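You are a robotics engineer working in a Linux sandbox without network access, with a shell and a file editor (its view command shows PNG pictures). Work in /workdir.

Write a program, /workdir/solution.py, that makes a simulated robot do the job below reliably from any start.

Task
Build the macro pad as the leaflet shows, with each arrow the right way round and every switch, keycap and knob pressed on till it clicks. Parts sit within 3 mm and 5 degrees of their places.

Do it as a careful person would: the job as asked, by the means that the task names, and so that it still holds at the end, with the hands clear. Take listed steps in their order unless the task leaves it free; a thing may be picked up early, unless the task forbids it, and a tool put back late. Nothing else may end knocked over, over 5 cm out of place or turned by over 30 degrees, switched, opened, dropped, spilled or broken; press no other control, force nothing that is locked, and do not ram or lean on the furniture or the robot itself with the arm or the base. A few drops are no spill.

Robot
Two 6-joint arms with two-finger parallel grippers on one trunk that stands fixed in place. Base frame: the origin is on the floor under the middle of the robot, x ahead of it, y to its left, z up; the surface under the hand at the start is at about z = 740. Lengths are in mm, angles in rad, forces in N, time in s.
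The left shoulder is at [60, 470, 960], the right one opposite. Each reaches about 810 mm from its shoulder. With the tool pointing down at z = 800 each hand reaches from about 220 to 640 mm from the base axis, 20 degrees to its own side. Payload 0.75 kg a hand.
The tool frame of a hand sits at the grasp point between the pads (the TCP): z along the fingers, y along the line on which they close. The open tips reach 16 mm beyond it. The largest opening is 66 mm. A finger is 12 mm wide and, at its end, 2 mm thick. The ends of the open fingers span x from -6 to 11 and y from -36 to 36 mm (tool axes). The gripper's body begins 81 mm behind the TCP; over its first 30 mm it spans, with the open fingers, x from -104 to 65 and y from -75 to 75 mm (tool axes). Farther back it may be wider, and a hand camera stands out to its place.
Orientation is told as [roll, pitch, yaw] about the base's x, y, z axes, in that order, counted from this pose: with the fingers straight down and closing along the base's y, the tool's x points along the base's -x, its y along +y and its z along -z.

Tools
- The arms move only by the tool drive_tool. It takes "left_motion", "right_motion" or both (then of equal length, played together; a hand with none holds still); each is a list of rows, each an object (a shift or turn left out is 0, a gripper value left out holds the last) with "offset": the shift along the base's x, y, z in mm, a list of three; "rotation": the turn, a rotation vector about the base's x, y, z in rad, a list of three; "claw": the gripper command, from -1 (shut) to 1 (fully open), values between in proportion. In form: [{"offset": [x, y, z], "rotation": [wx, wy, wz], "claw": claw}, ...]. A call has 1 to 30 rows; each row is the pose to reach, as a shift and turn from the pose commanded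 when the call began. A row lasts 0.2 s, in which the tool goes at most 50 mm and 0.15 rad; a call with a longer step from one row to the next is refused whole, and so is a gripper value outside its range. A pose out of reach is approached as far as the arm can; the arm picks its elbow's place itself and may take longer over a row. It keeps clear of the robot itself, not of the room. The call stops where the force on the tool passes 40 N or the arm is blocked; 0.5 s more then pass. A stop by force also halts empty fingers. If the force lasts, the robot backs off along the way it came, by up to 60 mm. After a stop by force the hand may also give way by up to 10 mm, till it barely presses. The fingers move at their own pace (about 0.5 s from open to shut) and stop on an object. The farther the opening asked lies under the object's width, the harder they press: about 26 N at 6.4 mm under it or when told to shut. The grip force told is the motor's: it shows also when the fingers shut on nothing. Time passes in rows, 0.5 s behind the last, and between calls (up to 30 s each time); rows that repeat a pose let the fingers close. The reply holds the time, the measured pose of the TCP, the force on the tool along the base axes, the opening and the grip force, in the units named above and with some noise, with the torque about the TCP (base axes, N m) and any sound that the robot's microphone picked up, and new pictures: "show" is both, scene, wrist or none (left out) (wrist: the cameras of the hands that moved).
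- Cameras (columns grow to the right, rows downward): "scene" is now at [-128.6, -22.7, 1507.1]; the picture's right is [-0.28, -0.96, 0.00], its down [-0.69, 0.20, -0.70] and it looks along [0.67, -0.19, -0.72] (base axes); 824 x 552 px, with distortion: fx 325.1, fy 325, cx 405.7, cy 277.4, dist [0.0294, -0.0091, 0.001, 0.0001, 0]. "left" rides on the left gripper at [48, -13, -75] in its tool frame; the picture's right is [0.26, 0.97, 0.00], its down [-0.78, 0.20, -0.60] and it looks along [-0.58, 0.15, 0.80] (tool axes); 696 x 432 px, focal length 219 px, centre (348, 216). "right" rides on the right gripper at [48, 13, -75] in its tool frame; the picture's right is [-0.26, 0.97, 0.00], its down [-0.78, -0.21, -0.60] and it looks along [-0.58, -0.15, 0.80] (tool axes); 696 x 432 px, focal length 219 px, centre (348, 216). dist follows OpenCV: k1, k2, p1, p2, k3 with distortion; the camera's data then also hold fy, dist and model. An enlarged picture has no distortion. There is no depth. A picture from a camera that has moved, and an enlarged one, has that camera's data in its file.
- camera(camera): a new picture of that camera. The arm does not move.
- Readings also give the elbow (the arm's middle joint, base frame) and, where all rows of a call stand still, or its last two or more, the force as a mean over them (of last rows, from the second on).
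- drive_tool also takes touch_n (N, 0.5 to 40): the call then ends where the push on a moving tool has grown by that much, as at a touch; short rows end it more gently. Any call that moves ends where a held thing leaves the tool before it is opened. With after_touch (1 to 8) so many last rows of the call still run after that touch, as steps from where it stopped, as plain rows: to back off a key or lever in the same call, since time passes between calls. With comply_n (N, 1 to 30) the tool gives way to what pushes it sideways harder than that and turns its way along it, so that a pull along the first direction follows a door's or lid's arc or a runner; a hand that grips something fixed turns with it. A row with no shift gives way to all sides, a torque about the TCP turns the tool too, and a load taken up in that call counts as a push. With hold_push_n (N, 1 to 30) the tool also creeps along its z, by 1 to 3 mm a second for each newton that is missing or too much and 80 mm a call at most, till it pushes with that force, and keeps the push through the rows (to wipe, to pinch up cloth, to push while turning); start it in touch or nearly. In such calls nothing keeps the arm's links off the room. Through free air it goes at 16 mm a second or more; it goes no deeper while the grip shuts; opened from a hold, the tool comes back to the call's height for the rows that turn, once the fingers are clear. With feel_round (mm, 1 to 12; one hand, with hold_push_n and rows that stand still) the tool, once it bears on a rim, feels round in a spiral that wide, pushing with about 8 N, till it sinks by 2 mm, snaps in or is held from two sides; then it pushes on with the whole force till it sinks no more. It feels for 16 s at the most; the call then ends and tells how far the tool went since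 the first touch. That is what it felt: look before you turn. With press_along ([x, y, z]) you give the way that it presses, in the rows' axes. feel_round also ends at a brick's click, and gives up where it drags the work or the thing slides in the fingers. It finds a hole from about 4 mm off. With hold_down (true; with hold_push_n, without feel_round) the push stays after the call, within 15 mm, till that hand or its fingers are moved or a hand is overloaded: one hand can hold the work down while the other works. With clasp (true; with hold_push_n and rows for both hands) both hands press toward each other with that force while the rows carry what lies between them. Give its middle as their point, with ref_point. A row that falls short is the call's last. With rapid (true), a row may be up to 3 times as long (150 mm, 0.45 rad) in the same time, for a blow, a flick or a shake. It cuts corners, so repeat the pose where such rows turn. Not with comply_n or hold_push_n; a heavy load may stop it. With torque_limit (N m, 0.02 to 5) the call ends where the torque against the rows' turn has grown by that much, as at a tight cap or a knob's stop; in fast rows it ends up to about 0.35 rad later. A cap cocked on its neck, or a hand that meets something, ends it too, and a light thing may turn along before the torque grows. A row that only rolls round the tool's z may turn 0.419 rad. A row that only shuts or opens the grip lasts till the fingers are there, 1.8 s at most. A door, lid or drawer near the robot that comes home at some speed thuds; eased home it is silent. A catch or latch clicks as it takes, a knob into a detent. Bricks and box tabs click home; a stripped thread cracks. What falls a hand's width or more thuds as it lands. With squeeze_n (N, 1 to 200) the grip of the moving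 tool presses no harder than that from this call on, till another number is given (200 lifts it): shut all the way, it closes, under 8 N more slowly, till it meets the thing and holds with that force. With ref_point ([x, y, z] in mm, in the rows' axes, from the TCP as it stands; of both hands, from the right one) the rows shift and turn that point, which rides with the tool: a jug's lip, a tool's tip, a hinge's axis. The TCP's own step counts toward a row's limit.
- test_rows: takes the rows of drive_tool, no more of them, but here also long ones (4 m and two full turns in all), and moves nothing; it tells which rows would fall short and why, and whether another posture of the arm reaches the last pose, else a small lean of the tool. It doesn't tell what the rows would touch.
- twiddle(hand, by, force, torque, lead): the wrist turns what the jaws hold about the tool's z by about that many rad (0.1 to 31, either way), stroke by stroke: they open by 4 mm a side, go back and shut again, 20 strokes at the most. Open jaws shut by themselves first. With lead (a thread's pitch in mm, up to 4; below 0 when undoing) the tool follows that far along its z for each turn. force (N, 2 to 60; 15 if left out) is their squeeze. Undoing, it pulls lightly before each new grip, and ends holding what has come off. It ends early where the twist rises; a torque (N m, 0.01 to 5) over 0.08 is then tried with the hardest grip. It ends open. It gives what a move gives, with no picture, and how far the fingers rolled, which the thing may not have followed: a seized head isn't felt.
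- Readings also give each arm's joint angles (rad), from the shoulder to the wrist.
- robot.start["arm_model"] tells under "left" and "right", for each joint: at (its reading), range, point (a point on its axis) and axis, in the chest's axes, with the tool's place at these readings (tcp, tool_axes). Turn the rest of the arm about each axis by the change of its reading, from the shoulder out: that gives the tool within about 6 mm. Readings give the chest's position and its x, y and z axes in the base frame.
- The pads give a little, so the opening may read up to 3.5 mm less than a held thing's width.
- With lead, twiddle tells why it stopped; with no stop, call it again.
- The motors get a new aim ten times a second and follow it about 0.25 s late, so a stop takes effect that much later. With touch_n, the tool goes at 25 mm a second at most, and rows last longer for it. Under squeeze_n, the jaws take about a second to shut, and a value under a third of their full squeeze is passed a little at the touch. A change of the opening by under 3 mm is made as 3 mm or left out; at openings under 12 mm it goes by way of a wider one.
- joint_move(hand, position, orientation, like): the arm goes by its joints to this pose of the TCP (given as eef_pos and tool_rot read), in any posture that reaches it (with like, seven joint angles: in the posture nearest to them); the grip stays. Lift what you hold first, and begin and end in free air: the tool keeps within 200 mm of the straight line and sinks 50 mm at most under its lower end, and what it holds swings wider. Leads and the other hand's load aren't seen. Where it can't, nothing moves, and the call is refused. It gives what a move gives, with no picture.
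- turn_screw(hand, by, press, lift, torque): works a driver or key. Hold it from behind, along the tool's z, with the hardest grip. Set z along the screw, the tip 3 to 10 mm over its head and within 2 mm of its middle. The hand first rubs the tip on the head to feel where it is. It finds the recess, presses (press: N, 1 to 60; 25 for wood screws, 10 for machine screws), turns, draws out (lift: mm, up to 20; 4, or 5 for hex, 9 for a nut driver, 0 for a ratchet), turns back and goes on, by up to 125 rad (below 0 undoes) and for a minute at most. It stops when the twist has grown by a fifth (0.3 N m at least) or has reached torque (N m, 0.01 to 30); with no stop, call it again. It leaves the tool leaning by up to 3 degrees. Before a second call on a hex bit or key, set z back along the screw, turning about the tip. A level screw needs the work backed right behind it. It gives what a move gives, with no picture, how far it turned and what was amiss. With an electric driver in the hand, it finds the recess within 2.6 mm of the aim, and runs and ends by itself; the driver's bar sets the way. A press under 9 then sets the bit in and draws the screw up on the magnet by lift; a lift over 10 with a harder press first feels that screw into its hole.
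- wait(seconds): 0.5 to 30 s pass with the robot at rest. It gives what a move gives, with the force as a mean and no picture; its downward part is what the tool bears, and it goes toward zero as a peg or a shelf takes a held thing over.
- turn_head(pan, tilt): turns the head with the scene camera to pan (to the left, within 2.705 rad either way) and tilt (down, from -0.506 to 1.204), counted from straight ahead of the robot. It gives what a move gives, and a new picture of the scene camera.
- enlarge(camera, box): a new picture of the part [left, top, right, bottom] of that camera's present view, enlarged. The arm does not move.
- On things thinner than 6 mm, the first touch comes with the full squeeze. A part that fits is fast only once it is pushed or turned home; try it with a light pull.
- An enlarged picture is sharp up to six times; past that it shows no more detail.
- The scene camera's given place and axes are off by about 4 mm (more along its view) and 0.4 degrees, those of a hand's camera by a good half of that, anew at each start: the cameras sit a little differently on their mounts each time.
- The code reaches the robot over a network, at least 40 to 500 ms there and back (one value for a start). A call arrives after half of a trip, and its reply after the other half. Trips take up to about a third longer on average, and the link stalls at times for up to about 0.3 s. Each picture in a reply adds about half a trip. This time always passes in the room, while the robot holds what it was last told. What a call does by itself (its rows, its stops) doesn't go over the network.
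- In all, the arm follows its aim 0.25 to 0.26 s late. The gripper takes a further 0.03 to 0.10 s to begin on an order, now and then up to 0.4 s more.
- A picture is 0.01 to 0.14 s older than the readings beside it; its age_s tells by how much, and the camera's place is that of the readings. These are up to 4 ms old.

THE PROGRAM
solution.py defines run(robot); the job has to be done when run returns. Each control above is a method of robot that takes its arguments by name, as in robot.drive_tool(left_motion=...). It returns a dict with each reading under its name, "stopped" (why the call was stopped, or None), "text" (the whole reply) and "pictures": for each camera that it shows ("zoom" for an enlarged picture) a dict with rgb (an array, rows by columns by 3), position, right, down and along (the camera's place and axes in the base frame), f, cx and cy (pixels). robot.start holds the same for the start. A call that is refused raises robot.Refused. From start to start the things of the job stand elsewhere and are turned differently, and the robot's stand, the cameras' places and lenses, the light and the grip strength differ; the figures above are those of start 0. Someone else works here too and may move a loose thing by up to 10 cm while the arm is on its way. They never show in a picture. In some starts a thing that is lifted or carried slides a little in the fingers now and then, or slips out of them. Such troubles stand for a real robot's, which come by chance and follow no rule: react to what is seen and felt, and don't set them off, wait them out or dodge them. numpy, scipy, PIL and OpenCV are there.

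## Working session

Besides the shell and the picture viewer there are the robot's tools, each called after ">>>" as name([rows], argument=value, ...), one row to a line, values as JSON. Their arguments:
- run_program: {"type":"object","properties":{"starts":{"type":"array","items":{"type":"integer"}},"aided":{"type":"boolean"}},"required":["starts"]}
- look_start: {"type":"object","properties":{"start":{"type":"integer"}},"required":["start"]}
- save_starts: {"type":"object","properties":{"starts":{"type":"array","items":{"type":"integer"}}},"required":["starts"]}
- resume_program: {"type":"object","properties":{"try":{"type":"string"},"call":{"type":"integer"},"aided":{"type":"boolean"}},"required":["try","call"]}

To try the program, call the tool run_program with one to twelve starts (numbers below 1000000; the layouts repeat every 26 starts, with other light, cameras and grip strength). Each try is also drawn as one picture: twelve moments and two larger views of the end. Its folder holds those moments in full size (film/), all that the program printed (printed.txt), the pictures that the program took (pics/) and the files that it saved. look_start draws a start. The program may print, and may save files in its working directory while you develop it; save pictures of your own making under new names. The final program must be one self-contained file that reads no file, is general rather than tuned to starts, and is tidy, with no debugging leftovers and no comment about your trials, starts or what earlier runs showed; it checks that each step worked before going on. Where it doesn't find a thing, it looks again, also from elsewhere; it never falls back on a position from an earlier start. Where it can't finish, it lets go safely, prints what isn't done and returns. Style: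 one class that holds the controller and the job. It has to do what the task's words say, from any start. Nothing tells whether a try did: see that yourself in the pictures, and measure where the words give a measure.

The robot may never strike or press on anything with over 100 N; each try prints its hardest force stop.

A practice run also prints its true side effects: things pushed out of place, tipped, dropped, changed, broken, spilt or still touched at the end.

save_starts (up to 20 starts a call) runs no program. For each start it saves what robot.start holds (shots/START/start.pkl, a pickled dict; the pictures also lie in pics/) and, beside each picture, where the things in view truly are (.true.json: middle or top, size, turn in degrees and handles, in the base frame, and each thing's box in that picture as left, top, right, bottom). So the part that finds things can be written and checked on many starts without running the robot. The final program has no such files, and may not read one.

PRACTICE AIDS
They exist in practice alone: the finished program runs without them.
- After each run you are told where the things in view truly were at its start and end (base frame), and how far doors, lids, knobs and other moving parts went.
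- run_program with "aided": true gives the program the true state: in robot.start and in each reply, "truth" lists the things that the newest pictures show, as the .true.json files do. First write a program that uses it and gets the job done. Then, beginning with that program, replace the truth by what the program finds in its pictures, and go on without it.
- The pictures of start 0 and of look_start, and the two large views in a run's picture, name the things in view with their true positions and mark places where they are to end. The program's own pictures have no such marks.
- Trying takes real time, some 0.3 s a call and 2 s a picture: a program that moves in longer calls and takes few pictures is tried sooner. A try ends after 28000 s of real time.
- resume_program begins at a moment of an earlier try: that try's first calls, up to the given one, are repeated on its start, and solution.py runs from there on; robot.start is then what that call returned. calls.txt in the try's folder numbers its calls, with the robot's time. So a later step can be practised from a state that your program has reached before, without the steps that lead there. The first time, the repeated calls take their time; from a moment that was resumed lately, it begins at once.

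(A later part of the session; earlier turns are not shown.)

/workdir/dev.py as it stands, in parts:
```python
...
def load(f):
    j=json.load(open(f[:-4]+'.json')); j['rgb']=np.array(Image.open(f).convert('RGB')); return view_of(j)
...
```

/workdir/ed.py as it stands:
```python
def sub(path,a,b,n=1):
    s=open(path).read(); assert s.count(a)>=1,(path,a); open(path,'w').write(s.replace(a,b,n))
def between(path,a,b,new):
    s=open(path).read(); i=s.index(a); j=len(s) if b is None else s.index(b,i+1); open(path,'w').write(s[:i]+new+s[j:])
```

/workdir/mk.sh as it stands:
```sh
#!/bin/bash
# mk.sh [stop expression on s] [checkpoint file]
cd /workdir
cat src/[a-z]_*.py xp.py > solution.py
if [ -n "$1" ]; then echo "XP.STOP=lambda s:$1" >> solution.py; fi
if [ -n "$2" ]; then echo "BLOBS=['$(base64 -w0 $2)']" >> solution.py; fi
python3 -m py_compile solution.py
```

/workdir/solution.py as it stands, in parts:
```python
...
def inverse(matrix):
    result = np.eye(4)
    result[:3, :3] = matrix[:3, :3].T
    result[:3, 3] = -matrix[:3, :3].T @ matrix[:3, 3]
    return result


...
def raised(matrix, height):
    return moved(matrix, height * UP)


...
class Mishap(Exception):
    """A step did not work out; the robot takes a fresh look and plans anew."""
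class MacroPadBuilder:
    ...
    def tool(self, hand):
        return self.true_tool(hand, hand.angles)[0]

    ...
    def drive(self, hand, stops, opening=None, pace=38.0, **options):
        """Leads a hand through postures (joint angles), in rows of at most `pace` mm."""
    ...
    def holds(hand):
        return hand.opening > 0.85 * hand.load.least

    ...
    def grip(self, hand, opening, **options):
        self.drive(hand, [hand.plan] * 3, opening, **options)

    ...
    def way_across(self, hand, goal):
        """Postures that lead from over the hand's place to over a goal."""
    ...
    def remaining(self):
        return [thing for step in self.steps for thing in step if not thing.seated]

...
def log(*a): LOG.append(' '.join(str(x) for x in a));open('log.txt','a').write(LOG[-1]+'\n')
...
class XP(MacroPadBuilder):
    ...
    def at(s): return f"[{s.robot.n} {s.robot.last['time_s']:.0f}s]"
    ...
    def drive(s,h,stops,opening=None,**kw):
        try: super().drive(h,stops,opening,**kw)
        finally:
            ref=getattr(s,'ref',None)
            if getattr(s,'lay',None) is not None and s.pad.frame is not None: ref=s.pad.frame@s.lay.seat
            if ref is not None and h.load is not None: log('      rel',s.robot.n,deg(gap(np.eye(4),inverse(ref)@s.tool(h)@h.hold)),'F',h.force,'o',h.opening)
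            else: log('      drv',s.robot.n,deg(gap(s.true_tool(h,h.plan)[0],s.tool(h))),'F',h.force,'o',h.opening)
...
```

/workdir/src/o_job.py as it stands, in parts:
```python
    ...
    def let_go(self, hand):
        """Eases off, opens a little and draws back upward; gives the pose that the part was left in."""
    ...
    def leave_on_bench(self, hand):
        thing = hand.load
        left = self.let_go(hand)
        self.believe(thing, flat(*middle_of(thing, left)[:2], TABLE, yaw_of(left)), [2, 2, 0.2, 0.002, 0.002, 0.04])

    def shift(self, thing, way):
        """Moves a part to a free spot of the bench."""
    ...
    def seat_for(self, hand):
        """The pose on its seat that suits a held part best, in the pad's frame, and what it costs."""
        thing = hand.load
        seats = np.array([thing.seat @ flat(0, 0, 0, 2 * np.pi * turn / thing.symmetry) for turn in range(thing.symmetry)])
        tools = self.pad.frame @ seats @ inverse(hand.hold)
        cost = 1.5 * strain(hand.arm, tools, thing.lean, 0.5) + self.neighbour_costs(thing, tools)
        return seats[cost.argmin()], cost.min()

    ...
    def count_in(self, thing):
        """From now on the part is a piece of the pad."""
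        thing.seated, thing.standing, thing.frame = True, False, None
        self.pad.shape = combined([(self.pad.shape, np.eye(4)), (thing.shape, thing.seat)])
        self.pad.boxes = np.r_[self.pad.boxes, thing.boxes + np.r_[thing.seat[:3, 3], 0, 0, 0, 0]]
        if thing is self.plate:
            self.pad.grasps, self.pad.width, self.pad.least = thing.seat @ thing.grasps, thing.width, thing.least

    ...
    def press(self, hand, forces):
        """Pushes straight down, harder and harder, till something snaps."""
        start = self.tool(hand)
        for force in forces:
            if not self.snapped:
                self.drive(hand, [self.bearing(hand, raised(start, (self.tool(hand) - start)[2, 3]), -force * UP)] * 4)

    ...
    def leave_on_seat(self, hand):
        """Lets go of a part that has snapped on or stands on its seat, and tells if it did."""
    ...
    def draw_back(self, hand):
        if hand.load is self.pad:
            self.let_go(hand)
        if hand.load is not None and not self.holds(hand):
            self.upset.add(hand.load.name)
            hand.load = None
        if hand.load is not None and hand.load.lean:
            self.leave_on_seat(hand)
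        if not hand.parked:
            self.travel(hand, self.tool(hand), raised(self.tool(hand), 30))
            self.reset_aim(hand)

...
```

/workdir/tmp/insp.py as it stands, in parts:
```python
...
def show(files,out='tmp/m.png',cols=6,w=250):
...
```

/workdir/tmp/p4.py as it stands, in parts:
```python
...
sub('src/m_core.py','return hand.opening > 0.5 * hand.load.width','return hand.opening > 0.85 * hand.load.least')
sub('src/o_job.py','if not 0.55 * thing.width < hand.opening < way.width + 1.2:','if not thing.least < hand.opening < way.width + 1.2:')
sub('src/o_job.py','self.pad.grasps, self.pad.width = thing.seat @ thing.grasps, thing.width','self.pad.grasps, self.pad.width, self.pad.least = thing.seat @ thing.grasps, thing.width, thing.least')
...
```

```bash
cd /workdir && cat > tmp/p5.py <<'EOF'
import sys;sys.path.insert(0,'/workdir')
from ed import *
sub('src/o_job.py','''        if hand.load is not None and hand.load.lean:
            self.leave_on_seat(hand)
''','')
sub('src/o_job.py','''            self.let_go(hand)
        if hand.load is not None and not self.holds(hand):''','''            self.let_go(hand)
        if hand.load is not None and hand.load.lean:
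            self.leave_on_seat(hand)
        if hand.load is not None and not self.holds(hand):''')
sub('src/o_job.py','thing.seated, thing.standing, thing.frame = True, False, None','thing.seated, thing.standing, thing.frame, self.snapped = True, False, None, False')
sub('src/o_job.py','''        if not self.snapped:
            raise Mishap(f"the {thing.name} does not snap")''','''        if not thing.seated:
            raise Mishap(f"the {thing.name} does not snap")''')
EOF
python3 tmp/p5.py && cat > e20.py <<'EOF'
class XQ(XP):
    "lets some parts fall on their way to the pad"
    def build_in(s,h):
        if not hasattr(s,'plan'):
            s.luck=np.random.default_rng(int(s.pad.frame[0,3]*100))
            s.plan={int(s.luck.integers(15,17)),int(s.luck.integers(9,15)),int(s.luck.integers(3,9)),int(s.luck.integers(1,3))};log('PLAN',s.plan)
        n=len(s.remaining())
        if n in s.plan:
            s.plan.discard(n);t=h.load;seat,_=s.seat_for(h);goal=raised(s.pad.frame@seat,t.drop+20 if t.lean else 40)@inverse(h.hold)
            way=s.way_across(h,goal);share=1 if t.lean and s.luck.random()<0.6 else s.luck.uniform(0.2,0.9)
            s.drive(h,way[:max(int(share*len(way)),1)]);log(s.at(),'DROP',t.name,round(share,2),s.tool(h)[:3,3].round());s.tries=getattr(s,'tries',[])+['('+t.kind+' drop)']
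            h.load=None;s.drive(h,[h.plan]*2,min(h.opening+6,66));h.load=t;s.grip(h,0)
        super().build_in(h)
EOF
./mk.sh; cat e20.py >> solution.py
```

```text
(no output)
```

>>> run_program(starts=[81,79,82,83,87,88,92,93], aided=true)

```text
start 81: the program ran to its end; ended at 1200 s after 591 calls; force stops 0; side effects: none; picture: runs/040_start81/film.png
truly, at the start (base frame, mm): macro pad case middle [451.0, -55.0, 750.0], turned 2.0 degrees; keypad circuit board middle [492.0, 64.0, 765.0], turned 92.0 degrees; switch plate middle [327.0, -243.0, 756.0], turned -101.0 degrees; key switch middle [416.0, 123.0, 748.0], turned -60.0 degrees; red keycap middle [416.0, -219.0, 746.0], turned -33.0 degrees; key switch middle [405.0, 42.0, 748.0], turned -57.0 degrees; orange keycap middle [622.0, -237.0, 746.0], turned 37.0 degrees; key switch middle [470.0, 85.0, 748.0], turned -90.0 degrees; yellow keycap middle [569.0, -237.0, 746.0], turned 39.0 degrees; key switch middle [470.0, 35.0, 748.0], turned -90.0 degrees; green keycap middle [557.0, -138.0, 746.0], turned 64.0 degrees; key switch middle [520.0, 85.0, 748.0], turned -90.0 degrees; blue keycap middle [495.0, -317.0, 746.0], turned -57.0 degrees; purple keycap middle [405.0, -261.0, 746.0], turned -74.0 degrees; gold knob middle [558.0, 107.0, 748.0], turned 108.0 degrees; silver knob middle [474.0, -191.0, 748.0], turned -56.0 degrees
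truly, at the end (base frame, mm): macro pad case middle [438.0, -51.0, 750.0], turned 12.0 degrees; keypad circuit board middle [438.0, -49.0, 761.0], turned 12.0 degrees; switch plate middle [438.0, -49.0, 756.0], turned 12.0 degrees; key switch middle [420.0, -67.0, 762.0], turned -167.0 degrees; red keycap middle [390.0, -45.0, 769.0], turned -79.0 degrees; key switch middle [396.0, -72.0, 762.0], turned 13.0 degrees; orange keycap middle [415.0, -40.0, 769.0], turned 11.0 degrees; key switch middle [390.0, -45.0, 762.0], turned -169.0 degrees; yellow keycap middle [439.0, -35.0, 769.0], turned 11.0 degrees; key switch middle [415.0, -40.0, 762.0], turned -169.0 degrees; green keycap middle [396.0, -72.0, 769.0], turned 11.0 degrees; key switch middle [445.0, -62.0, 762.0], turned 103.0 degrees; blue keycap middle [420.0, -67.0, 769.0], turned 12.0 degrees; key switch middle [439.0, -35.0, 762.0], turned -169.0 degrees; purple keycap middle [445.0, -62.0, 769.0], turned 12.0 degrees; gold knob middle [474.0, -28.0, 769.0], turned 100.0 degrees
Trouble: the plate has slipped out
Trouble: stopped in row 5 (right hand): the held thing left the tool; the commanded pose is now the measured one
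Trouble: stopped in row 6 (right hand): the held thing left the tool; the commanded pose is now the measured one
Trouble: the hand does not get to its place
Trouble: the switch has slipped out
Trouble: the blue has slipped out
Trouble: the silver has slipped out
Trouble: the silver is not where it was
The macro pad is built.
B+(plate drop)P-P-P-P-P+s+s+s+(switch drop)s+s+s+(cap drop)c+c+c+c+c+c+(knob drop)!kk+ real 1711

start 79: the program ran to its end; ended at 2176 s after 955 calls; force stops 0; side effects: none; picture: runs/040_start79/film.png
truly, at the start (base frame, mm): macro pad case middle [466.0, 1.0, 750.0], turned -103.0 degrees; keypad circuit board middle [450.0, 196.0, 764.0], turned 175.0 degrees; switch plate middle [310.0, -56.0, 756.0], turned -80.0 degrees; red keycap middle [595.0, -95.0, 746.0], turned -78.0 degrees; key switch middle [398.0, 170.0, 748.0], turned -102.0 degrees; orange keycap middle [439.0, -133.0, 746.0], turned 65.0 degrees; yellow keycap middle [534.0, -134.0, 746.0], turned -127.0 degrees; key switch middle [447.0, 159.0, 748.0], turned -102.0 degrees; green keycap middle [482.0, -155.0, 746.0], turned 82.0 degrees; blue keycap middle [430.0, -197.0, 746.0], turned -130.0 degrees; key switch middle [496.0, 149.0, 748.0], turned -102.0 degrees; purple keycap middle [468.0, -238.0, 746.0], turned 141.0 degrees; gold knob middle [552.0, 71.0, 748.0], turned 70.0 degrees; silver knob middle [555.0, -88.0, 748.0], turned -60.0 degrees; plate rest middle [310.0, -56.0, 747.0], turned -80.0 degrees; yellow plug middle [345.0, -294.0, 748.0], turned 90.0 degrees
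truly, at the end (base frame, mm): macro pad case middle [405.0, -15.0, 750.0], turned -56.0 degrees; keypad circuit board middle [473.0, 182.0, 749.0], turned 22.0 degrees; switch plate middle [473.0, 182.0, 744.0], turned 22.0 degrees; key switch middle [436.0, 153.0, 750.0], turned 20.0 degrees; red keycap middle [595.0, -95.0, 746.0], turned -78.0 degrees; key switch middle [425.0, 178.0, 750.0], turned -69.0 degrees; orange keycap middle [439.0, -133.0, 746.0], turned 65.0 degrees; key switch middle [391.0, 126.0, 747.0], turned -87.0 degrees; yellow keycap middle [534.0, -134.0, 746.0], turned -127.0 degrees; key switch middle [413.0, 100.0, 747.0], turned 17.0 degrees; green keycap middle [482.0, -155.0, 746.0], turned 82.0 degrees; key switch middle [472.0, 196.0, 750.0], turned -158.0 degrees; blue keycap middle [430.0, -197.0, 746.0], turned -130.0 degrees; key switch middle [449.0, 187.0, 750.0], turned -69.0 degrees; purple keycap middle [468.0, -238.0, 746.0], turned 141.0 degrees; gold knob middle [552.0, 71.0, 748.0], turned 70.0 degrees
Trouble: the plate has slipped out
Trouble: the switch has slipped out
Trouble: the switch is not where it was
Trouble: stopped in row 4 (left hand): the held thing left the tool; the commanded pose is now the measured one
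Trouble: the switch is not where it was
Trouble: the switch is not where it was
Trouble: the arm has fallen short
Trouble: the switch is not where it was
Trouble: the case is not where it was
Trouble: the case is not to be seen
Trouble: the case is not to be seen
Trouble: the case is not to be seen
Trouble: the case is not to be seen
Trouble: the case is not to be seen
Trouble: the case is not to be seen
Trouble: the case is not to be seen
Trouble: the case is not to be seen
Trouble: the case is not to be seen
Trouble: the case is not to be seen
Not built in: switch, switch, orange, blue, red, green, yellow, purple, gold, silver
B+(plate drop)P+(switch drop)s+s+s+s+ real 2615

start 82: the program ran to its end; ended at 1518 s after 709 calls; force stops 0; side effects: none; picture: runs/040_start82/film.png
truly, at the start (base frame, mm): macro pad case middle [519.0, 32.0, 750.0], turned -119.0 degrees; keypad circuit board middle [322.0, 157.0, 760.0], turned 77.0 degrees; switch plate middle [302.0, -92.0, 756.0], turned -101.0 degrees; key switch middle [436.0, 215.0, 748.0], turned -108.0 degrees; red keycap middle [499.0, -164.0, 746.0], turned -112.0 degrees; key switch middle [420.0, 13.0, 748.0], turned -86.0 degrees; orange keycap middle [404.0, -45.0, 746.0], turned 170.0 degrees; key switch middle [420.0, 123.0, 748.0], turned -113.0 degrees; yellow keycap middle [406.0, -171.0, 746.0], turned 9.0 degrees; key switch middle [464.0, 151.0, 748.0], turned -70.0 degrees; green keycap middle [497.0, -102.0, 746.0], turned -89.0 degrees; key switch middle [562.0, 199.0, 748.0], turned -68.0 degrees; blue keycap middle [470.0, -240.0, 746.0], turned -110.0 degrees; key switch middle [424.0, 88.0, 748.0], turned -84.0 degrees; purple keycap middle [377.0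, -108.0, 746.0], turned 75.0 degrees; gold knob middle [562.0, 152.0, 748.0], turned -19.0 degrees
truly, at the end (base frame, mm): macro pad case middle [423.0, -60.0, 750.0], turned -131.0 degrees; keypad circuit board middle [426.0, -62.0, 761.0], turned -131.0 degrees; switch plate middle [426.0, -62.0, 756.0], turned -131.0 degrees; key switch middle [429.0, -37.0, 762.0], turned 139.0 degrees; red keycap middle [466.0, -36.0, 769.0], turned -131.0 degrees; key switch middle [434.0, -74.0, 762.0], turned -39.0 degrees; orange keycap middle [450.0, -55.0, 769.0], turned -130.0 degrees; key switch middle [446.0, -18.0, 762.0], turned -40.0 degrees; yellow keycap middle [434.0, -74.0, 769.0], turned 50.0 degrees; key switch middle [450.0, -55.0, 762.0], turned -40.0 degrees; green keycap middle [446.0, -18.0, 769.0], turned -131.0 degrees; key switch middle [466.0, -36.0, 762.0], turned -131.0 degrees; blue keycap middle [429.0, -37.0, 769.0], turned -130.0 degrees; key switch middle [413.0, -56.0, 762.0], turned -131.0 degrees; purple keycap middle [413.0, -56.0, 769.0], turned -131.0 degrees; gold knob middle [410.0, -101.0, 769.0], turned -32.0 degrees
Trouble: the board has slipped out
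Trouble: the switch has slipped out
Trouble: the switch is not where it was
Trouble: the fingers have missed the switch
Trouble: the blue has slipped out
Trouble: the gold has slipped out
The macro pad is built.
(board drop)B+P+s+s+(switch drop)s+s+s+s+c+(cap drop)c+c+c+c+c+k+(knob drop)k+ real 1968

start 83: the program ran to its end; ended at 1608 s after 734 calls; force stops 8, the hardest at 47 N; side effects: none; picture: runs/040_start83/film.png
truly, at the start (base frame, mm): macro pad case middle [550.0, 64.0, 750.0], turned -84.0 degrees; keypad circuit board middle [336.0, 143.0, 757.0], turned -111.0 degrees; switch plate middle [304.0, -51.0, 756.0], turned -85.0 degrees; key switch middle [420.0, 270.0, 748.0], turned -100.0 degrees; red keycap middle [472.0, 21.0, 746.0], turned 58.0 degrees; key switch middle [442.0, 66.0, 748.0], turned -75.0 degrees; orange keycap middle [574.0, -42.0, 746.0], turned 167.0 degrees; key switch middle [418.0, 232.0, 748.0], turned -86.0 degrees; yellow keycap middle [565.0, -97.0, 746.0], turned -141.0 degrees; key switch middle [553.0, 199.0, 748.0], turned -93.0 degrees; green keycap middle [461.0, -77.0, 746.0], turned 138.0 degrees; key switch middle [469.0, 260.0, 748.0], turned -114.0 degrees; blue keycap middle [460.0, -174.0, 746.0], turned -170.0 degrees; key switch middle [473.0, 172.0, 748.0], turned -61.0 degrees; purple keycap middle [403.0, -80.0, 746.0], turned 129.0 degrees; gold knob middle [591.0, 212.0, 748.0], turned -32.0 degrees
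truly, at the end (base frame, mm): macro pad case middle [452.0, 161.0, 750.0], turned 31.0 degrees; keypad circuit board middle [451.0, 164.0, 761.0], turned 31.0 degrees; switch plate middle [451.0, 163.0, 756.0], turned 31.0 degrees; key switch middle [461.0, 154.0, 762.0], turned -58.0 degrees; red keycap middle [405.0, 151.0, 769.0], turned 122.0 degrees; key switch middle [426.0, 164.0, 762.0], turned 32.0 degrees; orange keycap middle [426.0, 164.0, 769.0], turned 31.0 degrees; key switch middle [448.0, 177.0, 762.0], turned -150.0 degrees; yellow keycap middle [448.0, 177.0, 769.0], turned -60.0 degrees; key switch middle [405.0, 151.0, 762.0], turned -59.0 degrees; green keycap middle [419.0, 128.0, 769.0], turned 30.0 degrees; key switch middle [440.0, 141.0, 762.0], turned 31.0 degrees; blue keycap middle [440.0, 141.0, 769.0], turned 30.0 degrees; key switch middle [419.0, 128.0, 762.0], turned -58.0 degrees; purple keycap middle [461.0, 154.0, 769.0], turned 31.0 degrees; gold knob middle [478.0, 196.0, 769.0], turned 41.0 degrees
Trouble: the plate has slipped out
Trouble: the switch has slipped out
Trouble: the yellow has slipped out
Trouble: the silver is not where it was
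Trouble: the silver is not where it was
Trouble: stopped in row 10 (right hand): the force on the tool passed its limit at 42 N (the readings are from after the stop); the commanded pose is now the measured one
Trouble: stopped in row 12 (right hand): the force on the tool passed its limit at 44 N (the readings are from after the stop); the commanded pose is now the measured one
Trouble: stopped in row 10 (right hand): the force on the tool passed its limit at 40 N (the readings are from after the stop); the commanded pose is now the measured one
Trouble: stopped in row 12 (right hand): the force on the tool passed its limit at 44 N (the readings are from after the stop); the commanded pose is now the measured one
Trouble: stopped in row 10 (right hand): the force on the tool passed its limit at 43 N (the readings are from after the stop); the commanded pose is now the measured one
Trouble: stopped in row 10 (right hand): the force on the tool passed its limit at 42 N (the readings are from after the stop); the commanded pose is now the measured one
Trouble: stopped in row 9 (right hand): the force on the tool passed its limit at 40 N (the readings are from after the stop); the commanded pose is now the measured one
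Trouble: the arm has fallen short
Trouble: stopped in row 14 (right hand): the force on the tool passed its limit at 47 N (the readings are from after the stop); the commanded pose is now the measured one
Trouble: the arm has fallen short
Not built in: silver
B+(plate drop)P+s+s+s+s+s+(switch drop)s+c+c+c+c+c+(cap drop)c+k-! real 2036

start 87: the program ran to its end; ended at 1801 s after 782 calls; force stops 0; side effects: none; picture: runs/040_start87/film.png
truly, at the start (base frame, mm): macro pad case middle [521.0, -11.0, 750.0], turned 76.0 degrees; keypad circuit board middle [366.0, 130.0, 762.0], turned -26.0 degrees; switch plate middle [330.0, -85.0, 756.0], turned -90.0 degrees; red keycap middle [418.0, -52.0, 746.0], turned -71.0 degrees; key switch middle [378.0, 92.0, 748.0], turned -93.0 degrees; orange keycap middle [477.0, -134.0, 746.0], turned -162.0 degrees; key switch middle [430.0, 142.0, 748.0], turned -92.0 degrees; yellow keycap middle [476.0, -222.0, 746.0], turned 152.0 degrees; key switch middle [428.0, 92.0, 748.0], turned -92.0 degrees; green keycap middle [384.0, 34.0, 746.0], turned 142.0 degrees; key switch middle [596.0, 184.0, 748.0], turned -97.0 degrees; blue keycap middle [523.0, -164.0, 746.0], turned -73.0 degrees; key switch middle [541.0, 151.0, 748.0], turned -55.0 degrees; purple keycap middle [322.0, -200.0, 746.0], turned -121.0 degrees; gold knob middle [586.0, 107.0, 748.0], turned 170.0 degrees; silver knob middle [626.0, -147.0, 748.0], turned -97.0 degrees
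truly, at the end (base frame, mm): macro pad case middle [433.0, 0.0, 750.0], turned 33.0 degrees; keypad circuit board middle [407.0, -205.0, 755.0], turned -13.0 degrees; switch plate middle [407.0, -205.0, 750.0], turned -13.0 degrees; key switch middle [414.0, -193.0, 756.0], turned 166.0 degrees; red keycap middle [421.0, -112.0, 746.0], turned -46.0 degrees; key switch middle [359.0, -208.0, 751.0], turned -101.0 degrees; orange keycap middle [477.0, -134.0, 746.0], turned -162.0 degrees; key switch middle [365.0, -182.0, 751.0], turned 170.0 degrees; yellow keycap middle [476.0, -222.0, 746.0], turned 152.0 degrees; key switch middle [381.0, -174.0, 757.0], turned 127.0 degrees; green keycap middle [377.0, 40.0, 746.0], turned 135.0 degrees; key switch middle [596.0, 184.0, 748.0], turned -97.0 degrees; blue keycap middle [523.0, -164.0, 746.0], turned -73.0 degrees; key switch middle [541.0, 151.0, 748.0], turned -55.0 degrees; purple keycap middle [322.0, -200.0, 746.0], turned -121.0 degrees; gold knob middle [586.0, 107.0, 748.0], turned 170.0 degrees
Trouble: the board has slipped out
Trouble: the switch has slipped out
Trouble: the fingers have missed the switch
Trouble: the hand does not get to its place
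Trouble: the case is not where it was
Trouble: the case is not to be seen
Trouble: the case is not to be seen
Trouble: the case is not to be seen
Trouble: the case is not to be seen
Trouble: the case is not to be seen
Trouble: the case is not to be seen
Trouble: the case is not to be seen
Trouble: the case is not to be seen
Not built in: switch, switch, switch, orange, blue, red, green, yellow, purple, gold, silver
(board drop)B+P-P-P+s+s+s+(switch drop) real 2235

start 88: the program ran to its end; ended at 990 s after 502 calls; force stops 0; side effects: none; picture: runs/040_start88/film.png
truly, at the start (base frame, mm): macro pad case middle [460.0, 56.0, 750.0], turned -85.0 degrees; keypad circuit board middle [586.0, 59.0, 749.0], turned -104.0 degrees; switch plate middle [297.0, -69.0, 756.0], turned -96.0 degrees; key switch middle [410.0, 241.0, 748.0], turned -128.0 degrees; red keycap middle [520.0, -107.0, 746.0], turned -96.0 degrees; key switch middle [329.0, 50.0, 748.0], turned -96.0 degrees; orange keycap middle [473.0, -72.0, 746.0], turned 39.0 degrees; key switch middle [412.0, 180.0, 748.0], turned -95.0 degrees; yellow keycap middle [448.0, -179.0, 746.0], turned 1.0 degrees; key switch middle [469.0, 225.0, 748.0], turned -103.0 degrees; green keycap middle [385.0, -82.0, 746.0], turned -8.0 degrees; key switch middle [539.0, 224.0, 748.0], turned -104.0 degrees; blue keycap middle [510.0, -150.0, 746.0], turned -47.0 degrees; key switch middle [545.0, 172.0, 748.0], turned -87.0 degrees; purple keycap middle [458.0, -130.0, 746.0], turned -94.0 degrees; gold knob middle [593.0, 190.0, 748.0], turned 55.0 degrees
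truly, at the end (base frame, mm): macro pad case middle [394.0, 9.0, 750.0], turned -41.0 degrees; keypad circuit board middle [396.0, 11.0, 761.0], turned -41.0 degrees; switch plate middle [396.0, 11.0, 756.0], turned -41.0 degrees; key switch middle [371.0, 14.0, 762.0], turned 140.0 degrees; red keycap middle [369.0, 51.0, 769.0], turned -40.0 degrees; key switch middle [390.0, -2.0, 762.0], turned -40.0 degrees; orange keycap middle [388.0, 35.0, 769.0], turned -41.0 degrees; key switch middle [352.0, 31.0, 762.0], turned -129.0 degrees; yellow keycap middle [407.0, 19.0, 769.0], turned -41.0 degrees; key switch middle [407.0, 19.0, 762.0], turned -131.0 degrees; green keycap middle [352.0, 31.0, 769.0], turned -41.0 degrees; key switch middle [388.0, 35.0, 762.0], turned -130.0 degrees; blue keycap middle [371.0, 14.0, 769.0], turned -41.0 degrees; key switch middle [369.0, 51.0, 762.0], turned -130.0 degrees; purple keycap middle [390.0, -2.0, 769.0], turned -41.0 degrees; gold knob middle [435.0, -5.0, 769.0], turned -16.0 degrees
Trouble: the plate has slipped out
Trouble: the switch has slipped out
Trouble: the switch is not where it was
Trouble: the red has slipped out
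Trouble: the gold has slipped out
The macro pad is built.
B+(plate drop)P+(switch drop)s+s+s+s+s+s+c+c+c+c+c+(cap drop)c+k+(knob drop)k-! real 1426

start 92: the program ran to its end; ended at 971 s after 504 calls; force stops 0; side effects: none; picture: runs/040_start92/film.png
truly, at the start (base frame, mm): macro pad case middle [461.0, -18.0, 750.0], turned -84.0 degrees; keypad circuit board middle [578.0, -54.0, 749.0], turned 119.0 degrees; switch plate middle [309.0, -46.0, 756.0], turned -107.0 degrees; key switch middle [275.0, 133.0, 748.0], turned -58.0 degrees; red keycap middle [542.0, -102.0, 746.0], turned -97.0 degrees; key switch middle [408.0, 152.0, 748.0], turned -125.0 degrees; orange keycap middle [473.0, -161.0, 746.0], turned -41.0 degrees; key switch middle [490.0, 79.0, 748.0], turned -94.0 degrees; yellow keycap middle [512.0, -224.0, 746.0], turned 78.0 degrees; key switch middle [384.0, 76.0, 748.0], turned -97.0 degrees; green keycap middle [392.0, -161.0, 746.0], turned -123.0 degrees; key switch middle [401.0, 202.0, 748.0], turned -64.0 degrees; blue keycap middle [465.0, -242.0, 746.0], turned -73.0 degrees; key switch middle [524.0, 133.0, 748.0], turned -116.0 degrees; purple keycap middle [289.0, -197.0, 746.0], turned -106.0 degrees; gold knob middle [589.0, 126.0, 748.0], turned -29.0 degrees
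truly, at the end (base frame, mm): macro pad case middle [402.0, -28.0, 750.0], turned -61.0 degrees; keypad circuit board middle [404.0, -27.0, 761.0], turned -61.0 degrees; switch plate middle [404.0, -27.0, 756.0], turned -61.0 degrees; key switch middle [370.0, 7.0, 762.0], turned -152.0 degrees; red keycap middle [393.0, 20.0, 769.0], turned -62.0 degrees; key switch middle [382.0, -15.0, 762.0], turned -151.0 degrees; orange keycap middle [405.0, -2.0, 769.0], turned -62.0 degrees; yellow keycap middle [417.0, -24.0, 769.0], turned -151.0 degrees; key switch middle [405.0, -2.0, 762.0], turned -152.0 degrees; green keycap middle [370.0, 7.0, 769.0], turned -61.0 degrees; key switch middle [417.0, -24.0, 762.0], turned -152.0 degrees; blue keycap middle [382.0, -15.0, 769.0], turned -62.0 degrees; key switch middle [394.0, -37.0, 762.0], turned -151.0 degrees; purple keycap middle [394.0, -37.0, 769.0], turned -61.0 degrees; gold knob middle [435.0, -56.0, 769.0], turned -96.0 degrees; silver knob middle [411.0, -69.0, 769.0], turned -173.0 degrees
Trouble: the plate has slipped out
Trouble: the switch has slipped out
Trouble: the orange has slipped out
Trouble: the gold has slipped out
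The macro pad is built.
B+(plate drop)P+s+s+(switch drop)s+s+s+s+c+(cap drop)c+c+c+c+c+k-!(knob drop)kk+ real 1382

start 93: the program ran to its end; ended at 1050 s after 534 calls; force stops 0; side effects: none; picture: runs/040_start93/film.png
truly, at the start (base frame, mm): macro pad case middle [443.0, 32.0, 750.0], turned 89.0 degrees; keypad circuit board middle [294.0, 167.0, 757.0], turned 95.0 degrees; switch plate middle [312.0, -114.0, 756.0], turned -103.0 degrees; key switch middle [400.0, 200.0, 748.0], turned -81.0 degrees; red keycap middle [471.0, -191.0, 746.0], turned 2.0 degrees; key switch middle [409.0, 147.0, 748.0], turned -56.0 degrees; orange keycap middle [370.0, 26.0, 746.0], turned 71.0 degrees; key switch middle [444.0, 205.0, 748.0], turned -100.0 degrees; yellow keycap middle [490.0, -95.0, 746.0], turned -156.0 degrees; key switch middle [541.0, 87.0, 748.0], turned -87.0 degrees; green keycap middle [408.0, -74.0, 746.0], turned 170.0 degrees; key switch middle [545.0, 181.0, 748.0], turned -101.0 degrees; blue keycap middle [573.0, -177.0, 746.0], turned -119.0 degrees; key switch middle [546.0, 144.0, 748.0], turned -76.0 degrees; purple keycap middle [384.0, -189.0, 746.0], turned 174.0 degrees; gold knob middle [586.0, 198.0, 748.0], turned 64.0 degrees
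truly, at the end (base frame, mm): macro pad case middle [377.0, 41.0, 750.0], turned 47.0 degrees; keypad circuit board middle [376.0, 43.0, 761.0], turned 47.0 degrees; switch plate middle [376.0, 43.0, 756.0], turned 47.0 degrees; key switch middle [354.0, 1.0, 762.0], turned -42.0 degrees; red keycap middle [334.0, 19.0, 769.0], turned 46.0 degrees; key switch middle [352.0, 37.0, 762.0], turned -41.0 degrees; orange keycap middle [352.0, 37.0, 769.0], turned 47.0 degrees; key switch middle [371.0, 19.0, 762.0], turned -42.0 degrees; yellow keycap middle [369.0, 55.0, 769.0], turned -135.0 degrees; key switch middle [334.0, 19.0, 762.0], turned 137.0 degrees; green keycap middle [354.0, 1.0, 769.0], turned 47.0 degrees; key switch middle [369.0, 55.0, 762.0], turned -133.0 degrees; blue keycap middle [371.0, 19.0, 769.0], turned 47.0 degrees; key switch middle [388.0, 37.0, 762.0], turned -43.0 degrees; purple keycap middle [388.0, 37.0, 769.0], turned 46.0 degrees; gold knob middle [393.0, 82.0, 769.0], turned -66.0 degrees
Trouble: the board has slipped out
Trouble: the switch has slipped out
Trouble: the purple has slipped out
Trouble: the silver has slipped out
The macro pad is built.
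(board drop)B+P+s+s+s+s+(switch drop)s+s+c+c+c+c+c+(cap drop)c+kk+(knob drop)k+ real 1503
```

```bash
cd /workdir && for n in 79 87; do echo == $n; awk '/DROP switch/{c++} c>=1' runs/040_start$n/log.txt | grep -v "adopt\|  drv\|  rel\|RECOVER" | cut -c1-175 | head -42; done
```

```text
== 79
[130 244s] DROP switch 1 [376.  20. 814.]
[132 247s] MISHAP the switch has slipped out
[142 255s] survey missing ['switch']
[145 270s] inspect switch [362.   4. 748.] False False true ([413.0, 100.0, 747.0], 102, 17.0)
[149 284s] inspect switch [408. 110. 748.] True ([411.0, 112.0, 749.0], 145) true ([413.0, 100.0, 747.0], 102, 17.0)
[149 284s] take switch left ROUGH tool tilt 0.42 lean 0.28 cost 37.8 at [410. 116. 753.] -73 tilt 145 stop None
     fit 151 120 0.19 239 [-1.6  0.6 -0.1  0.  -0.3  0.1] sd [3.1 3.2 1.  2.3 2.3 5.7]
[151 292s] MISHAP the switch is not where it was
[161 300s] survey missing ['switch']
[164 314s] inspect switch [338.  27. 767.] False False true ([413.0, 100.0, 747.0], 102, 17.0)
[169 330s] inspect switch [404. -60. 748.] False False true ([413.0, 100.0, 747.0], 102, 17.0)
[174 348s] inspect switch [370.  53. 767.] False False true ([413.0, 100.0, 747.0], 102, 17.0)
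[176 354s] inspect switch [396. 176. 746.] True ([395.0, 175.0, 746.0], 0) true ([399.0, 169.0, 748.0], 0, -102.0)
[176 354s] take switch left  tool tilt 0.15 lean 0.0 cost 0.4 at [395. 175. 740.] -11 tilt 0 stop None
     fit 178 120 0.69 361 [-0.1  1.5 -0.1 -0.1  0.   0. ] sd [3.2 3.2 0.8 0.3 0.3 6.7]
     fit 184 120 0.62 281 [-0.1  0.2 -0.2 -0.3 -0.4  0.7] sd [0.7 0.9 0.5 1.5 1.2 0.9]
     fit 184 120 0.64 277 [-0.1  0.3 -0.1 -0.1 -0.8  1. ] sd [2.1 3.2 3.  9.8 6.5 5.7]
    load [ 0.3  0.   0.2 -0.3 -0.5 -0.6]  
     fit 185 234 0.62 851 [ 1.7  1.5 -0.8 -0.2  0.1  0. ] sd [2.4 2.3 0.7 0.3 0.3 1.2]
[185 375s] feel switch span 522 q [ 0.92  0.82  1.25  0.02  0.89 -0.15] tilt 0.14 ()
   !! 190 None heard: snap
[190 388s] pressed switch True
[195 397s] inspect switch [455. 216. 746.] True ([454.0, 215.0, 746.0], 0) true ([458.0, 208.0, 748.0], 0, -102.0)
[195 397s] take switch left  tool tilt 0.15 lean 0.0 cost 0.8 at [454. 215. 740.] 168 tilt 0 stop None
     fit 198 120 0.68 362 [-0.7 -0.7 -0.2 -0.1 -0.2  0. ] sd [3.1 3.2 0.8 0.3 0.3 6.7]
   !! 202 stopped in row 4 (left hand): the held thing left the tool; the commanded pose is now the measured one stopped in row 4 (left hand): the held thing left the tool; th
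[202 416s] MISHAP stopped in row 4 (left hand): the held thing left the tool; the commanded pose is now the measured one
[212 423s] survey missing ['switch', 'switch']
[215 436s] inspect switch [462. 232. 748.] True ([462.0, 231.0, 749.0], 146) true ([467.0, 225.0, 747.0], 146, 81.0)
[215 436s] take switch left ROUGH tool tilt 0.15 lean -0.15 cost 43.3 at [462. 228. 754.] 81 tilt 146 stop None
     fit 219 120 0.61 276 [-0.2 -0.9 -0.  -1.3  0.2  0.1] sd [3.1 3.1 0.8 2.3 2.3 5.7]
[225 462s] free spot [387. 150. 749.] tilt 94
[234 486s] inspect switch [396. 227. 746.] True ([395.0, 224.0, 746.0], 0) true ([399.0, 219.0, 748.0], 0, -111.0)
[234 486s] take switch left  tool tilt 0.15 lean 0.0 cost 0.6 at [395. 224. 740.] -110 tilt 0 stop None
     fit 236 120 0.66 371 [ 1.8  1.3  0.1  0.1  0.1 -0.1] sd [3.1 3.1 0.7 0.3 0.3 6.7]
     fit 242 120 0.7 271 [ 0.1 -0.   0.3  0.  -0.1  0.7] sd [0.7 0.9 0.5 1.5 1.2 0.9]
     fit 242 120 0.7 271 [ 0.1  0.   0.3  0.1 -0.3  0.9] sd [2.1 3.1 3.  9.7 6.6 5.7]
    load [-0.1  0.  -0.3 -0.2 -0.  -0.7]  
     fit 243 354 0.55 916 [ 1.9  1.2 -0.8 -0.1 -0.1 -0.1] sd [2.4 2.3 0.7 0.3 0.3 1.2]
[243 507s] feel switch span 517 q [ 0.97  0.81  1.28  0.    0.86 -0.08] tilt 0.15 ()
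   !! 251 None heard: snap
[251 526s] pressed switch True
== 87
[237 465s] DROP switch 1 [424. -18. 817.]
[239 468s] MISHAP the switch has slipped out
[249 477s] survey missing ['switch']
[252 492s] inspect switch [412.   8. 767.] True ([429.0, 22.0, 762.0], 2) true ([418.0, 10.0, 766.0], 102, 14.0)
[252 492s] take switch left  tool tilt 0.29 lean -0.03 cost 4.8 at [429.  22. 756.] 32 tilt 2 stop None
     fit 255 120 0.75 226 [-0.2 -2.7 -1.9  0.2 -0.8 -0.3] sd [3.1 3.1 1.6 4.6 4.6 5.7]
[262 516s] MISHAP the fingers have missed the switch
[272 524s] survey missing ['switch']
[275 539s] inspect switch [416.   8. 767.] True ([430.0, 23.0, 760.0], 2) true ([421.0, 10.0, 767.0], 79, -147.0)
[275 539s] take switch right  tool tilt 0.63 lean -0.01 cost 20.0 at [429.  23. 754.] 122 tilt 2 stop None
     fit 279 120 0.65 239 [-1.2 -2.8  1.6 -1.2 -2.4  0.3] sd [3.1 3.1 1.7 4.6 4.6 5.7]
[284 568s] MISHAP the hand does not get to its place
[294 576s] survey missing ['switch']
[297 591s] inspect switch [418.  -2. 767.] True ([430.0, 19.0, 761.0], 2) true ([422.0, 1.0, 766.0], 102, 31.0)
[297 591s] take switch right  tool tilt 0.27 lean -0.01 cost 7.2 at [430.  19. 756.] 122 tilt 2 stop None
     fit 300 120 0.71 259 [-2.  -0.1 -0.8  1.3 -0.2  0.2] sd [3.1 3.1 1.6 4.6 4.6 5.7]
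     fit 306 120 0.54 286 [ 0.2  0.3  0.   1.4 -0.7 -0.6] sd [0.9 0.7 0.6 1.2 1.5 0.9]
     fit 306 120 0.55 286 [ 0.2  0.3 -0.   1.4 -0.8 -0.7] sd [3.2 2.2 3.  6.6 9.8 5.5]
    load [-0.3  0.1  0.1 -0.5 -1.3  0.8]  
     fit 307 594 0.13 1175 [ 7.2 -0.4  0.4  0.   0.   3.1] sd [2.3 2.3 0.7 0.3 0.3 1.2]
[307 613s] MISHAP the case is not where it was
[317 623s] survey missing ['case']
[317 623s] free spot [ 412. -192.  740.] tilt 1
[330 644s] survey missing ['case', 'switch', 'yellow']
[365 754s] inspect switch [ 380. -174.  748.] True ([368.0, -182.0, 746.0], 0) true ([381.0, -174.0, 757.0], 5, 127.0)
[376 767s] survey missing ['case', 'switch', 'yellow']
[379 780s] inspect switch [ 382. -174.  748.] True ([368.0, -182.0, 746.0], 0) true ([381.0, -174.0, 757.0], 5, 127.0)
[388 791s] survey missing ['case', 'switch', 'yellow']
[423 901s] inspect switch [ 382. -174.  748.] True ([368.0, -182.0, 746.0], 0) true ([381.0, -174.0, 757.0], 5, 127.0)
[434 914s] survey missing ['case', 'switch', 'yellow']
[437 927s] inspect switch [ 382. -174.  748.] True ([368.0, -182.0, 746.0], 0) true ([381.0, -174.0, 757.0], 5, 127.0)
[446 938s] survey missing ['case', 'switch', 'yellow']
[481 1048s] inspect switch [ 382. -174.  748.] True ([367.0, -182.0, 746.0], 0) true ([381.0, -174.0, 757.0], 5, 127.0)
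[492 1061s] survey missing ['case', 'switch', 'yellow']
[495 1075s] inspect switch [ 382. -174.  748.] True ([367.0, -182.0, 746.0], 0) true ([381.0, -174.0, 757.0], 5, 127.0)
[504 1086s] survey missing ['case', 'switch', 'yellow']
[539 1195s] inspect switch [ 382. -174.  748.] True ([368.0, -182.0, 746.0], 0) true ([381.0, -174.0, 757.0], 5, 127.0)
[550 1208s] survey missing ['case', 'switch', 'yellow']
[553 1222s] inspect switch [ 382. -174.  748.] True ([367.0, -182.0, 746.0], 0) true ([381.0, -174.0, 757.0], 5, 127.0)
[562 1233s] survey missing ['case', 'switch', 'yellow']
[597 1343s] inspect switch [ 382. -174.  748.] True ([367.0, -182.0, 746.0], 0) true ([381.0, -174.0, 757.0], 5, 127.0)
[608 1356s] survey missing ['case', 'switch', 'yellow']
```

```bash
cd /workdir && awk '/^\[251 /{c++} c>=1' runs/040_start79/log.txt | grep  "inspect\|take\|MISHAP\|free spot\|pressed\|survey" | cut -c1-175 | head -30; echo; awk '/take plate/{c++} /take switch/{exit} c>=1' runs/040_start81/log.txt | grep -v "adopt\|RECOVER\|  fit" | cut -c1-150 | head -70
```

```text
[251 526s] pressed switch True
[256 535s] inspect switch [494. 157. 746.] True ([493.0, 157.0, 746.0], 0) true ([496.0, 149.0, 748.0], 0, -102.0)
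[256 535s] take switch left  tool tilt 0.15 lean 0.0 cost 0.9 at [493. 157. 740.] -102 tilt 0 stop None
[273 574s] pressed switch True
[280 588s] inspect switch [390. 144. 746.] True ([389.0, 138.0, 749.0], 145) true ([391.0, 126.0, 747.0], 102, -87.0)
[280 588s] take switch left ROUGH tool tilt 0.45 lean -0.0 cost 29.4 at [389. 142. 753.] -87 tilt 145 stop None
[282 594s] MISHAP the switch is not where it was
[293 603s] survey missing ['switch', 'switch']
[296 616s] inspect switch [ 424. -122.  748.] False False true ([405.0, 12.0, 762.0], 0, -147.0)
[296 616s] inspect switch [ 800. -100.  748.] False False true ([405.0, 12.0, 762.0], 0, -147.0)
[303 640s] inspect switch [408. 110. 748.] True ([411.0, 112.0, 749.0], 145) true ([413.0, 100.0, 747.0], 102, 17.0)
[303 640s] take switch left ROUGH tool tilt 0.42 lean 0.28 cost 37.8 at [410. 115. 753.] -72 tilt 145 stop None
[305 648s] MISHAP the switch is not where it was
[315 656s] survey missing ['switch', 'switch']
[327 677s] survey missing ['switch', 'switch']
[327 677s] inspect switch [ 792. -134.  748.] False False true ([405.0, 12.0, 762.0], 0, -147.0)
[330 692s] inspect switch [358.   4. 748.] False False true ([369.0, 17.0, 762.0], 0, -57.0)
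[335 710s] inspect switch [408. -68. 748.] False False true ([405.0, 12.0, 762.0], 0, -147.0)
[340 727s] inspect switch [506. 204. 746.] True ([505.0, 204.0, 746.0], 0) true ([508.0, 196.0, 748.0], 0, -101.0)
[340 727s] take switch left  tool tilt 0.3 lean 0.0 cost 2.6 at [505. 204. 740.] -11 tilt 0 stop None
[357 767s] pressed switch True
[368 777s] survey missing ['switch', 'switch']
[371 790s] inspect switch [385. -49. 767.] False False true ([421.0, -11.0, 762.0], 0, 124.0)
[373 796s] inspect switch [408. -72. 748.] False False true ([421.0, -11.0, 762.0], 0, 124.0)
[380 818s] inspect switch [384. 134. 748.] True ([389.0, 139.0, 749.0], 145) true ([391.0, 126.0, 747.0], 102, -87.0)
[380 818s] take switch left ROUGH tool tilt 0.54 lean 0.27 cost 35.9 at [389. 142. 753.] -88 tilt 145 stop None
[382 824s] MISHAP the switch is not where it was
[392 832s] survey missing ['switch', 'switch']
[395 845s] inspect switch [335.  27. 767.] False False true ([371.0, 16.0, 762.0], 0, -57.0)
[400 862s] inspect switch [385. -49. 767.] False False true ([421.0, -11.0, 762.0], 0, 124.0)

[59 100s] take plate right  tool tilt 0.15 lean -0.0 cost 1.4 at [ 329. -243.  754.] -101 tilt 0 stop None
      drv 60 [ 0.2  0.1 -1.1 -0.1  0.3  0. ] F [ 0.9 -0.1  1.4] o 66.1
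      drv 62 [-1.1 -1.3 -1.3  0.   0.  -0.1] F [0.7 0.1 1.1] o 66.1
      drv 63 [-1.5 -1.5 -2.2 -0.1  0.2 -0.1] F [0.  0.4 1.4] o 66.1
      drv 64 [-0.1 -0.5 -0.5  0.1 -0.2  0. ] F [-0.2 -0.1  0.3] o 66.1
      drv 65 [-0.5 -1.1 -1.3 -0.1 -0.1  0. ] F [0.  1.4 3.5] o 55.1
      drv 66 [ 2.2 -0.1  2.6 -0.  -0.2 -0.2] F [-1.6 -2.4  0.8] o 55.1
[66 122s] DROP plate 0.62 [ 404. -140.  811.]
      drv 67 [ 3.4  1.8  2.4  0.1 -0.3  0.2] F [-0.5  0.9  1.6] o 61.2
      drv 68 [ 3.2  1.6  2.3  0.  -0.2  0.2] F [-1.6 -1.5  0.5] o 0.0
[68 125s] MISHAP the plate has slipped out
      drv 69 [ 2.2  1.5  1.4  0.1 -0.3  0. ] F [ 0.6  1.1 -2.9] o 0.0
      drv 72 [-0.4 -1.2  3.8 -0.2 -0.5  0.1] F [0.6 0.6 0.4] o 0.0
[79 135s] survey missing []
[79 135s] take plate right  tool tilt 0.12 lean 0.12 cost 1.4 at [ 403. -141.  753.] -47 tilt 11 stop None
      drv 80 [-0.9 -0.4 -0.6 -0.1  0.2  0.2] F [-0.1 -0.4  1.3] o 66.1
      drv 82 [-0.9 -0.5 -0.6 -0.1  0.1  0. ] F [-0.5  0.3  1.1] o 66.1
      drv 83 [-0.3  0.1  0.2 -0.   0.   0.1] F [ 0.  -1.5  1.6] o 66.1
      drv 84 [-0.4 -0.1 -0.  -0.  -0.  -0. ] F [0.4 0.7 1.8] o 55.1
      rel 85 [-49.8 -48.2  41.9   0.2   0.1   0.3] F [ 0.  -0.3  1.9] o 55.1
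    load [ 0.4  0.   0.1  0.4  0.4 -0.1]  
   !! 88 stopped in row 5 (right hand): the held thing left the tool; the commanded pose is now the measured one stopped in row 5 (right hand): the he
      rel 88 [ 4.3  2.9 34.8  6.8 -3.2 -0.1] F [-1.6 -0.8  0.5] o 0.0
[88 159s] MISHAP stopped in row 5 (right hand): the held thing left the tool; the commanded pose is now the measured one
      drv 89 [ 3.4  4.1 14.6  1.  -0.8 -0.1] F [ 1.3  2.  -1.2] o 0.0
      drv 91 [ 0.4  2.   1.5 -0.  -0.3 -0. ] F [ 2.2 -0.6  0.3] o 0.0
[98 167s] survey missing []
[98 167s] station 47.9 stay [45.8] pad [452. -53.] 2 cpu 4
[98 167s] take plate right  tool tilt 0.27 lean -0.0 cost 38.0 at [461. -64. 758.] 0 tilt 7 stop None
      drv 99 [-1.5  0.1 -3.4  0.1  0.2 -0.1] F [0.3 0.5 0.1] o 66.1
[100 183s] laid plate [  0.9 -10.1  14.   -0.2  -5.7  -2.5] False
[100 183s] take plate right  tool tilt 0.25 lean -0.0 cost 1.3 at [454. -63. 768.] 0 tilt 6 stop None
      drv 101 [ 0.  -0.5 -1.2  0.1 -0.2  0.3] F [0.4 0.3 1.3] o 66.1
[102 186s] laid plate [  0.8 -10.4  13.8  -0.2  -5.6  -2.5] False
      drv 103 [-1.  -1.5 -0.9 -0.3  0.2 -0.2] F [-1.3 -1.   1.4] o 66.1
      drv 104 [-0.4 -0.1 -0.4 -0.   0.1 -0. ] F [ 0.3 -0.4  1.2] o 66.1
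      drv 105 [-0.4 -0.2 -0.9 -0.   0.1 -0. ] F [-1.1 -0.3  5.3] o 55.1
   !! 106 stopped in row 6 (right hand): the held thing left the tool; the commanded pose is now the measured one stopped in row 6 (right hand): the h
      rel 106 [-50.7 -47.3  48.6   0.1   0.   -0.1] F [ 0.2 -0.9  0.7] o 0.0
[106 194s] MISHAP stopped in row 6 (right hand): the held thing left the tool; the commanded pose is now the measured one
      drv 107 [ 2.1  2.  10.5  1.  -1.  -0. ] F [-0.9  0.2 -1.9] o 0.0
      drv 109 [-0.1 -1.3  2.8 -0.1 -0.3  0. ] F [2.1 1.  0.6] o 0.0
[116 201s] survey missing []
[116 201s] take plate right  tool tilt 0.45 lean 0.43 cost 2.7 at [ 409. -109.  753.] 2 tilt 26 stop None
      drv 117 [-0.8  0.5  1.6  0.1  0.   0.3] F [-0.7  1.3  1.6] o 66.1
      drv 119 [ 0.8  0.7 -0.7 -0.1  0.1  0.1] F [-2.5 -1.3  1.2] o 66.1
      drv 120 [ 1.2  0.4  1.8 -0.1  0.4 -0.5] F [-9.4 -7.3 11.8] o 66.1
      drv 121 [-0.6  0.   2.1  0.   0.3 -0.7] F [-9.  -8.5 14.1] o 66.1
      drv 122 [-2.3 -0.5  2.   0.2  0.6 -0.6] F [-11.6 -10.1  18.2] o 66.1
      drv 123 [-0.7  0.7  2.   0.1  0.1 -0.2] F [-11.1  -9.7  16.7] o 66.1
      drv 124 [ 3.8  1.2  0.9  0.5 -0.6 -0.2] F [-4.9 -5.5  9.7] o 55.1
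      rel 125 [-49.1 -51.4  37.5   0.1  -0.1   0.3] F [ 0.3 -0.5  0.3] o 55.1
    load [-3.5  0.1  0.5 -0.4  0.1 -0.1]  
      rel 128 [ 0.1  1.1 19.1  6.3 -2.6  0.1] F [-2.7 -1.6  0.2] o 55.1
    load [-3.5  0.   0.4 -0.3  0.1 -0. ]  
      rel 130 [ 1.7  2.2  7.9  6.6 -3.   0.3] F [0.  0.1 1. ] o 55.1
      rel 131 [ 1.3  0.5  3.5  0.3 -0.2  0.2] F [-6.6 -7.6  7.4] o 55.1
      rel 132 [ 1.2  0.3  3.6  0.2 -0.2  0.2] F [ 2.5  4.4 -1.1] o 55.1
      drv 133 [-0.1 -0.1  0.2 -0.1 -0.  -0. ] F [-0.4 -0.6 -0.4] o 64.1
      drv 134 [ 1.3  0.8 -1.  -0.1 -0.  -0. ] F [ 1.   1.1 -1.9] o 64.1
[136 243s] laid plate [ 1.8  0.2  3.3 -0.5 -2.9  0.1] False
      drv 137 [ 0.6  1.3  3.6  0.2 -0.7  0.2] F [1.8 0.  1.2] o 64.1
[144 250s] survey missing []
[144 250s] station 81.7 stay [46.7] pad [452. -54.] 3 cpu 4
[144 250s] take plate right  tool tilt 0.36 lean -0.0 cost 38.0 at [454. -53. 757.] 3 tilt 3 stop None
      drv 145 [-1.2 -1.6 -1.7 -0.2  0.3  0.2] F [-2.  -2.   1.2] o 64.1
[147 265s] laid plate [ 2.1  0.3  3.2 -0.2 -3.2  0. ] False
      drv 148 [-0.   1.  -0.8  0.2 -0.3  0.2] F [0.3 0.2 0.9] o 64.1
      drv 149 [ 0.1  0.7 -1.6 -0.1  0.  -0.1] F [-1.  -1.7  1. ] o 64.1
      drv 150 [-0.   1.   1.1  0.4 -0.3  0.4] F [1.1 0.3 1.6] o 64.1
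```

```bash
cd /workdir && cat > tmp/t6.py <<'EOF'
import sys;sys.path.insert(0,'/workdir/tmp')
from insp import *
show([f'runs/040_start{a}/insp_{b:04d}.pkl' for a,b in [(79,149),(79,280),(79,380),(87,252),(87,275),(87,297)]])
EOF
python3 tmp/t6.py; awk '/^\[400 /{c++} c>=1' runs/040_start79/log.txt | grep  "inspect\|take\|MISHAP\|free spot\|pressed" | cut -c1-175 | head -14
```

```text
[400 862s] inspect switch [385. -49. 767.] False False true ([421.0, -11.0, 762.0], 0, 124.0)
[407 889s] inspect switch [372.  57. 767.] True ([392.0, 44.0, 764.0], 6) true ([393.0, 31.0, 762.0], 0, -147.0)
[407 889s] take switch left  tool tilt 0.4 lean -0.03 cost 5.1 at [392.  43. 758.] -147 tilt 6 stop None
[415 904s] MISHAP the case is not where it was
[425 914s] free spot [420. 184. 740.] tilt 1
[435 944s] inspect switch [408. 110. 748.] True ([411.0, 112.0, 749.0], 145) true ([413.0, 100.0, 747.0], 102, 17.0)
[475 1048s] inspect switch [384.  64. 748.] False False true ([413.0, 100.0, 747.0], 102, 17.0)
[475 1048s] inspect switch [812. -76. 748.] False False true ([472.0, 196.0, 750.0], 0, -158.0)
[477 1055s] inspect switch [444. 194. 748.] True ([445.0, 194.0, 746.0], 0) true ([449.0, 187.0, 750.0], 0, -69.0)
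[489 1073s] inspect switch [444. 194. 748.] True ([446.0, 194.0, 746.0], 0) true ([449.0, 187.0, 750.0], 0, -69.0)
[529 1177s] inspect switch [444. 194. 748.] True ([446.0, 193.0, 746.0], 0) true ([449.0, 187.0, 750.0], 0, -69.0)
[541 1196s] inspect switch [444. 194. 748.] True ([446.0, 194.0, 746.0], 0) true ([449.0, 187.0, 750.0], 0, -69.0)
[581 1300s] inspect switch [444. 194. 748.] True ([446.0, 193.0, 746.0], 0) true ([449.0, 187.0, 750.0], 0, -69.0)
[593 1318s] inspect switch [444. 194. 748.] True ([446.0, 194.0, 746.0], 0) true ([449.0, 187.0, 750.0], 0, -69.0)
```

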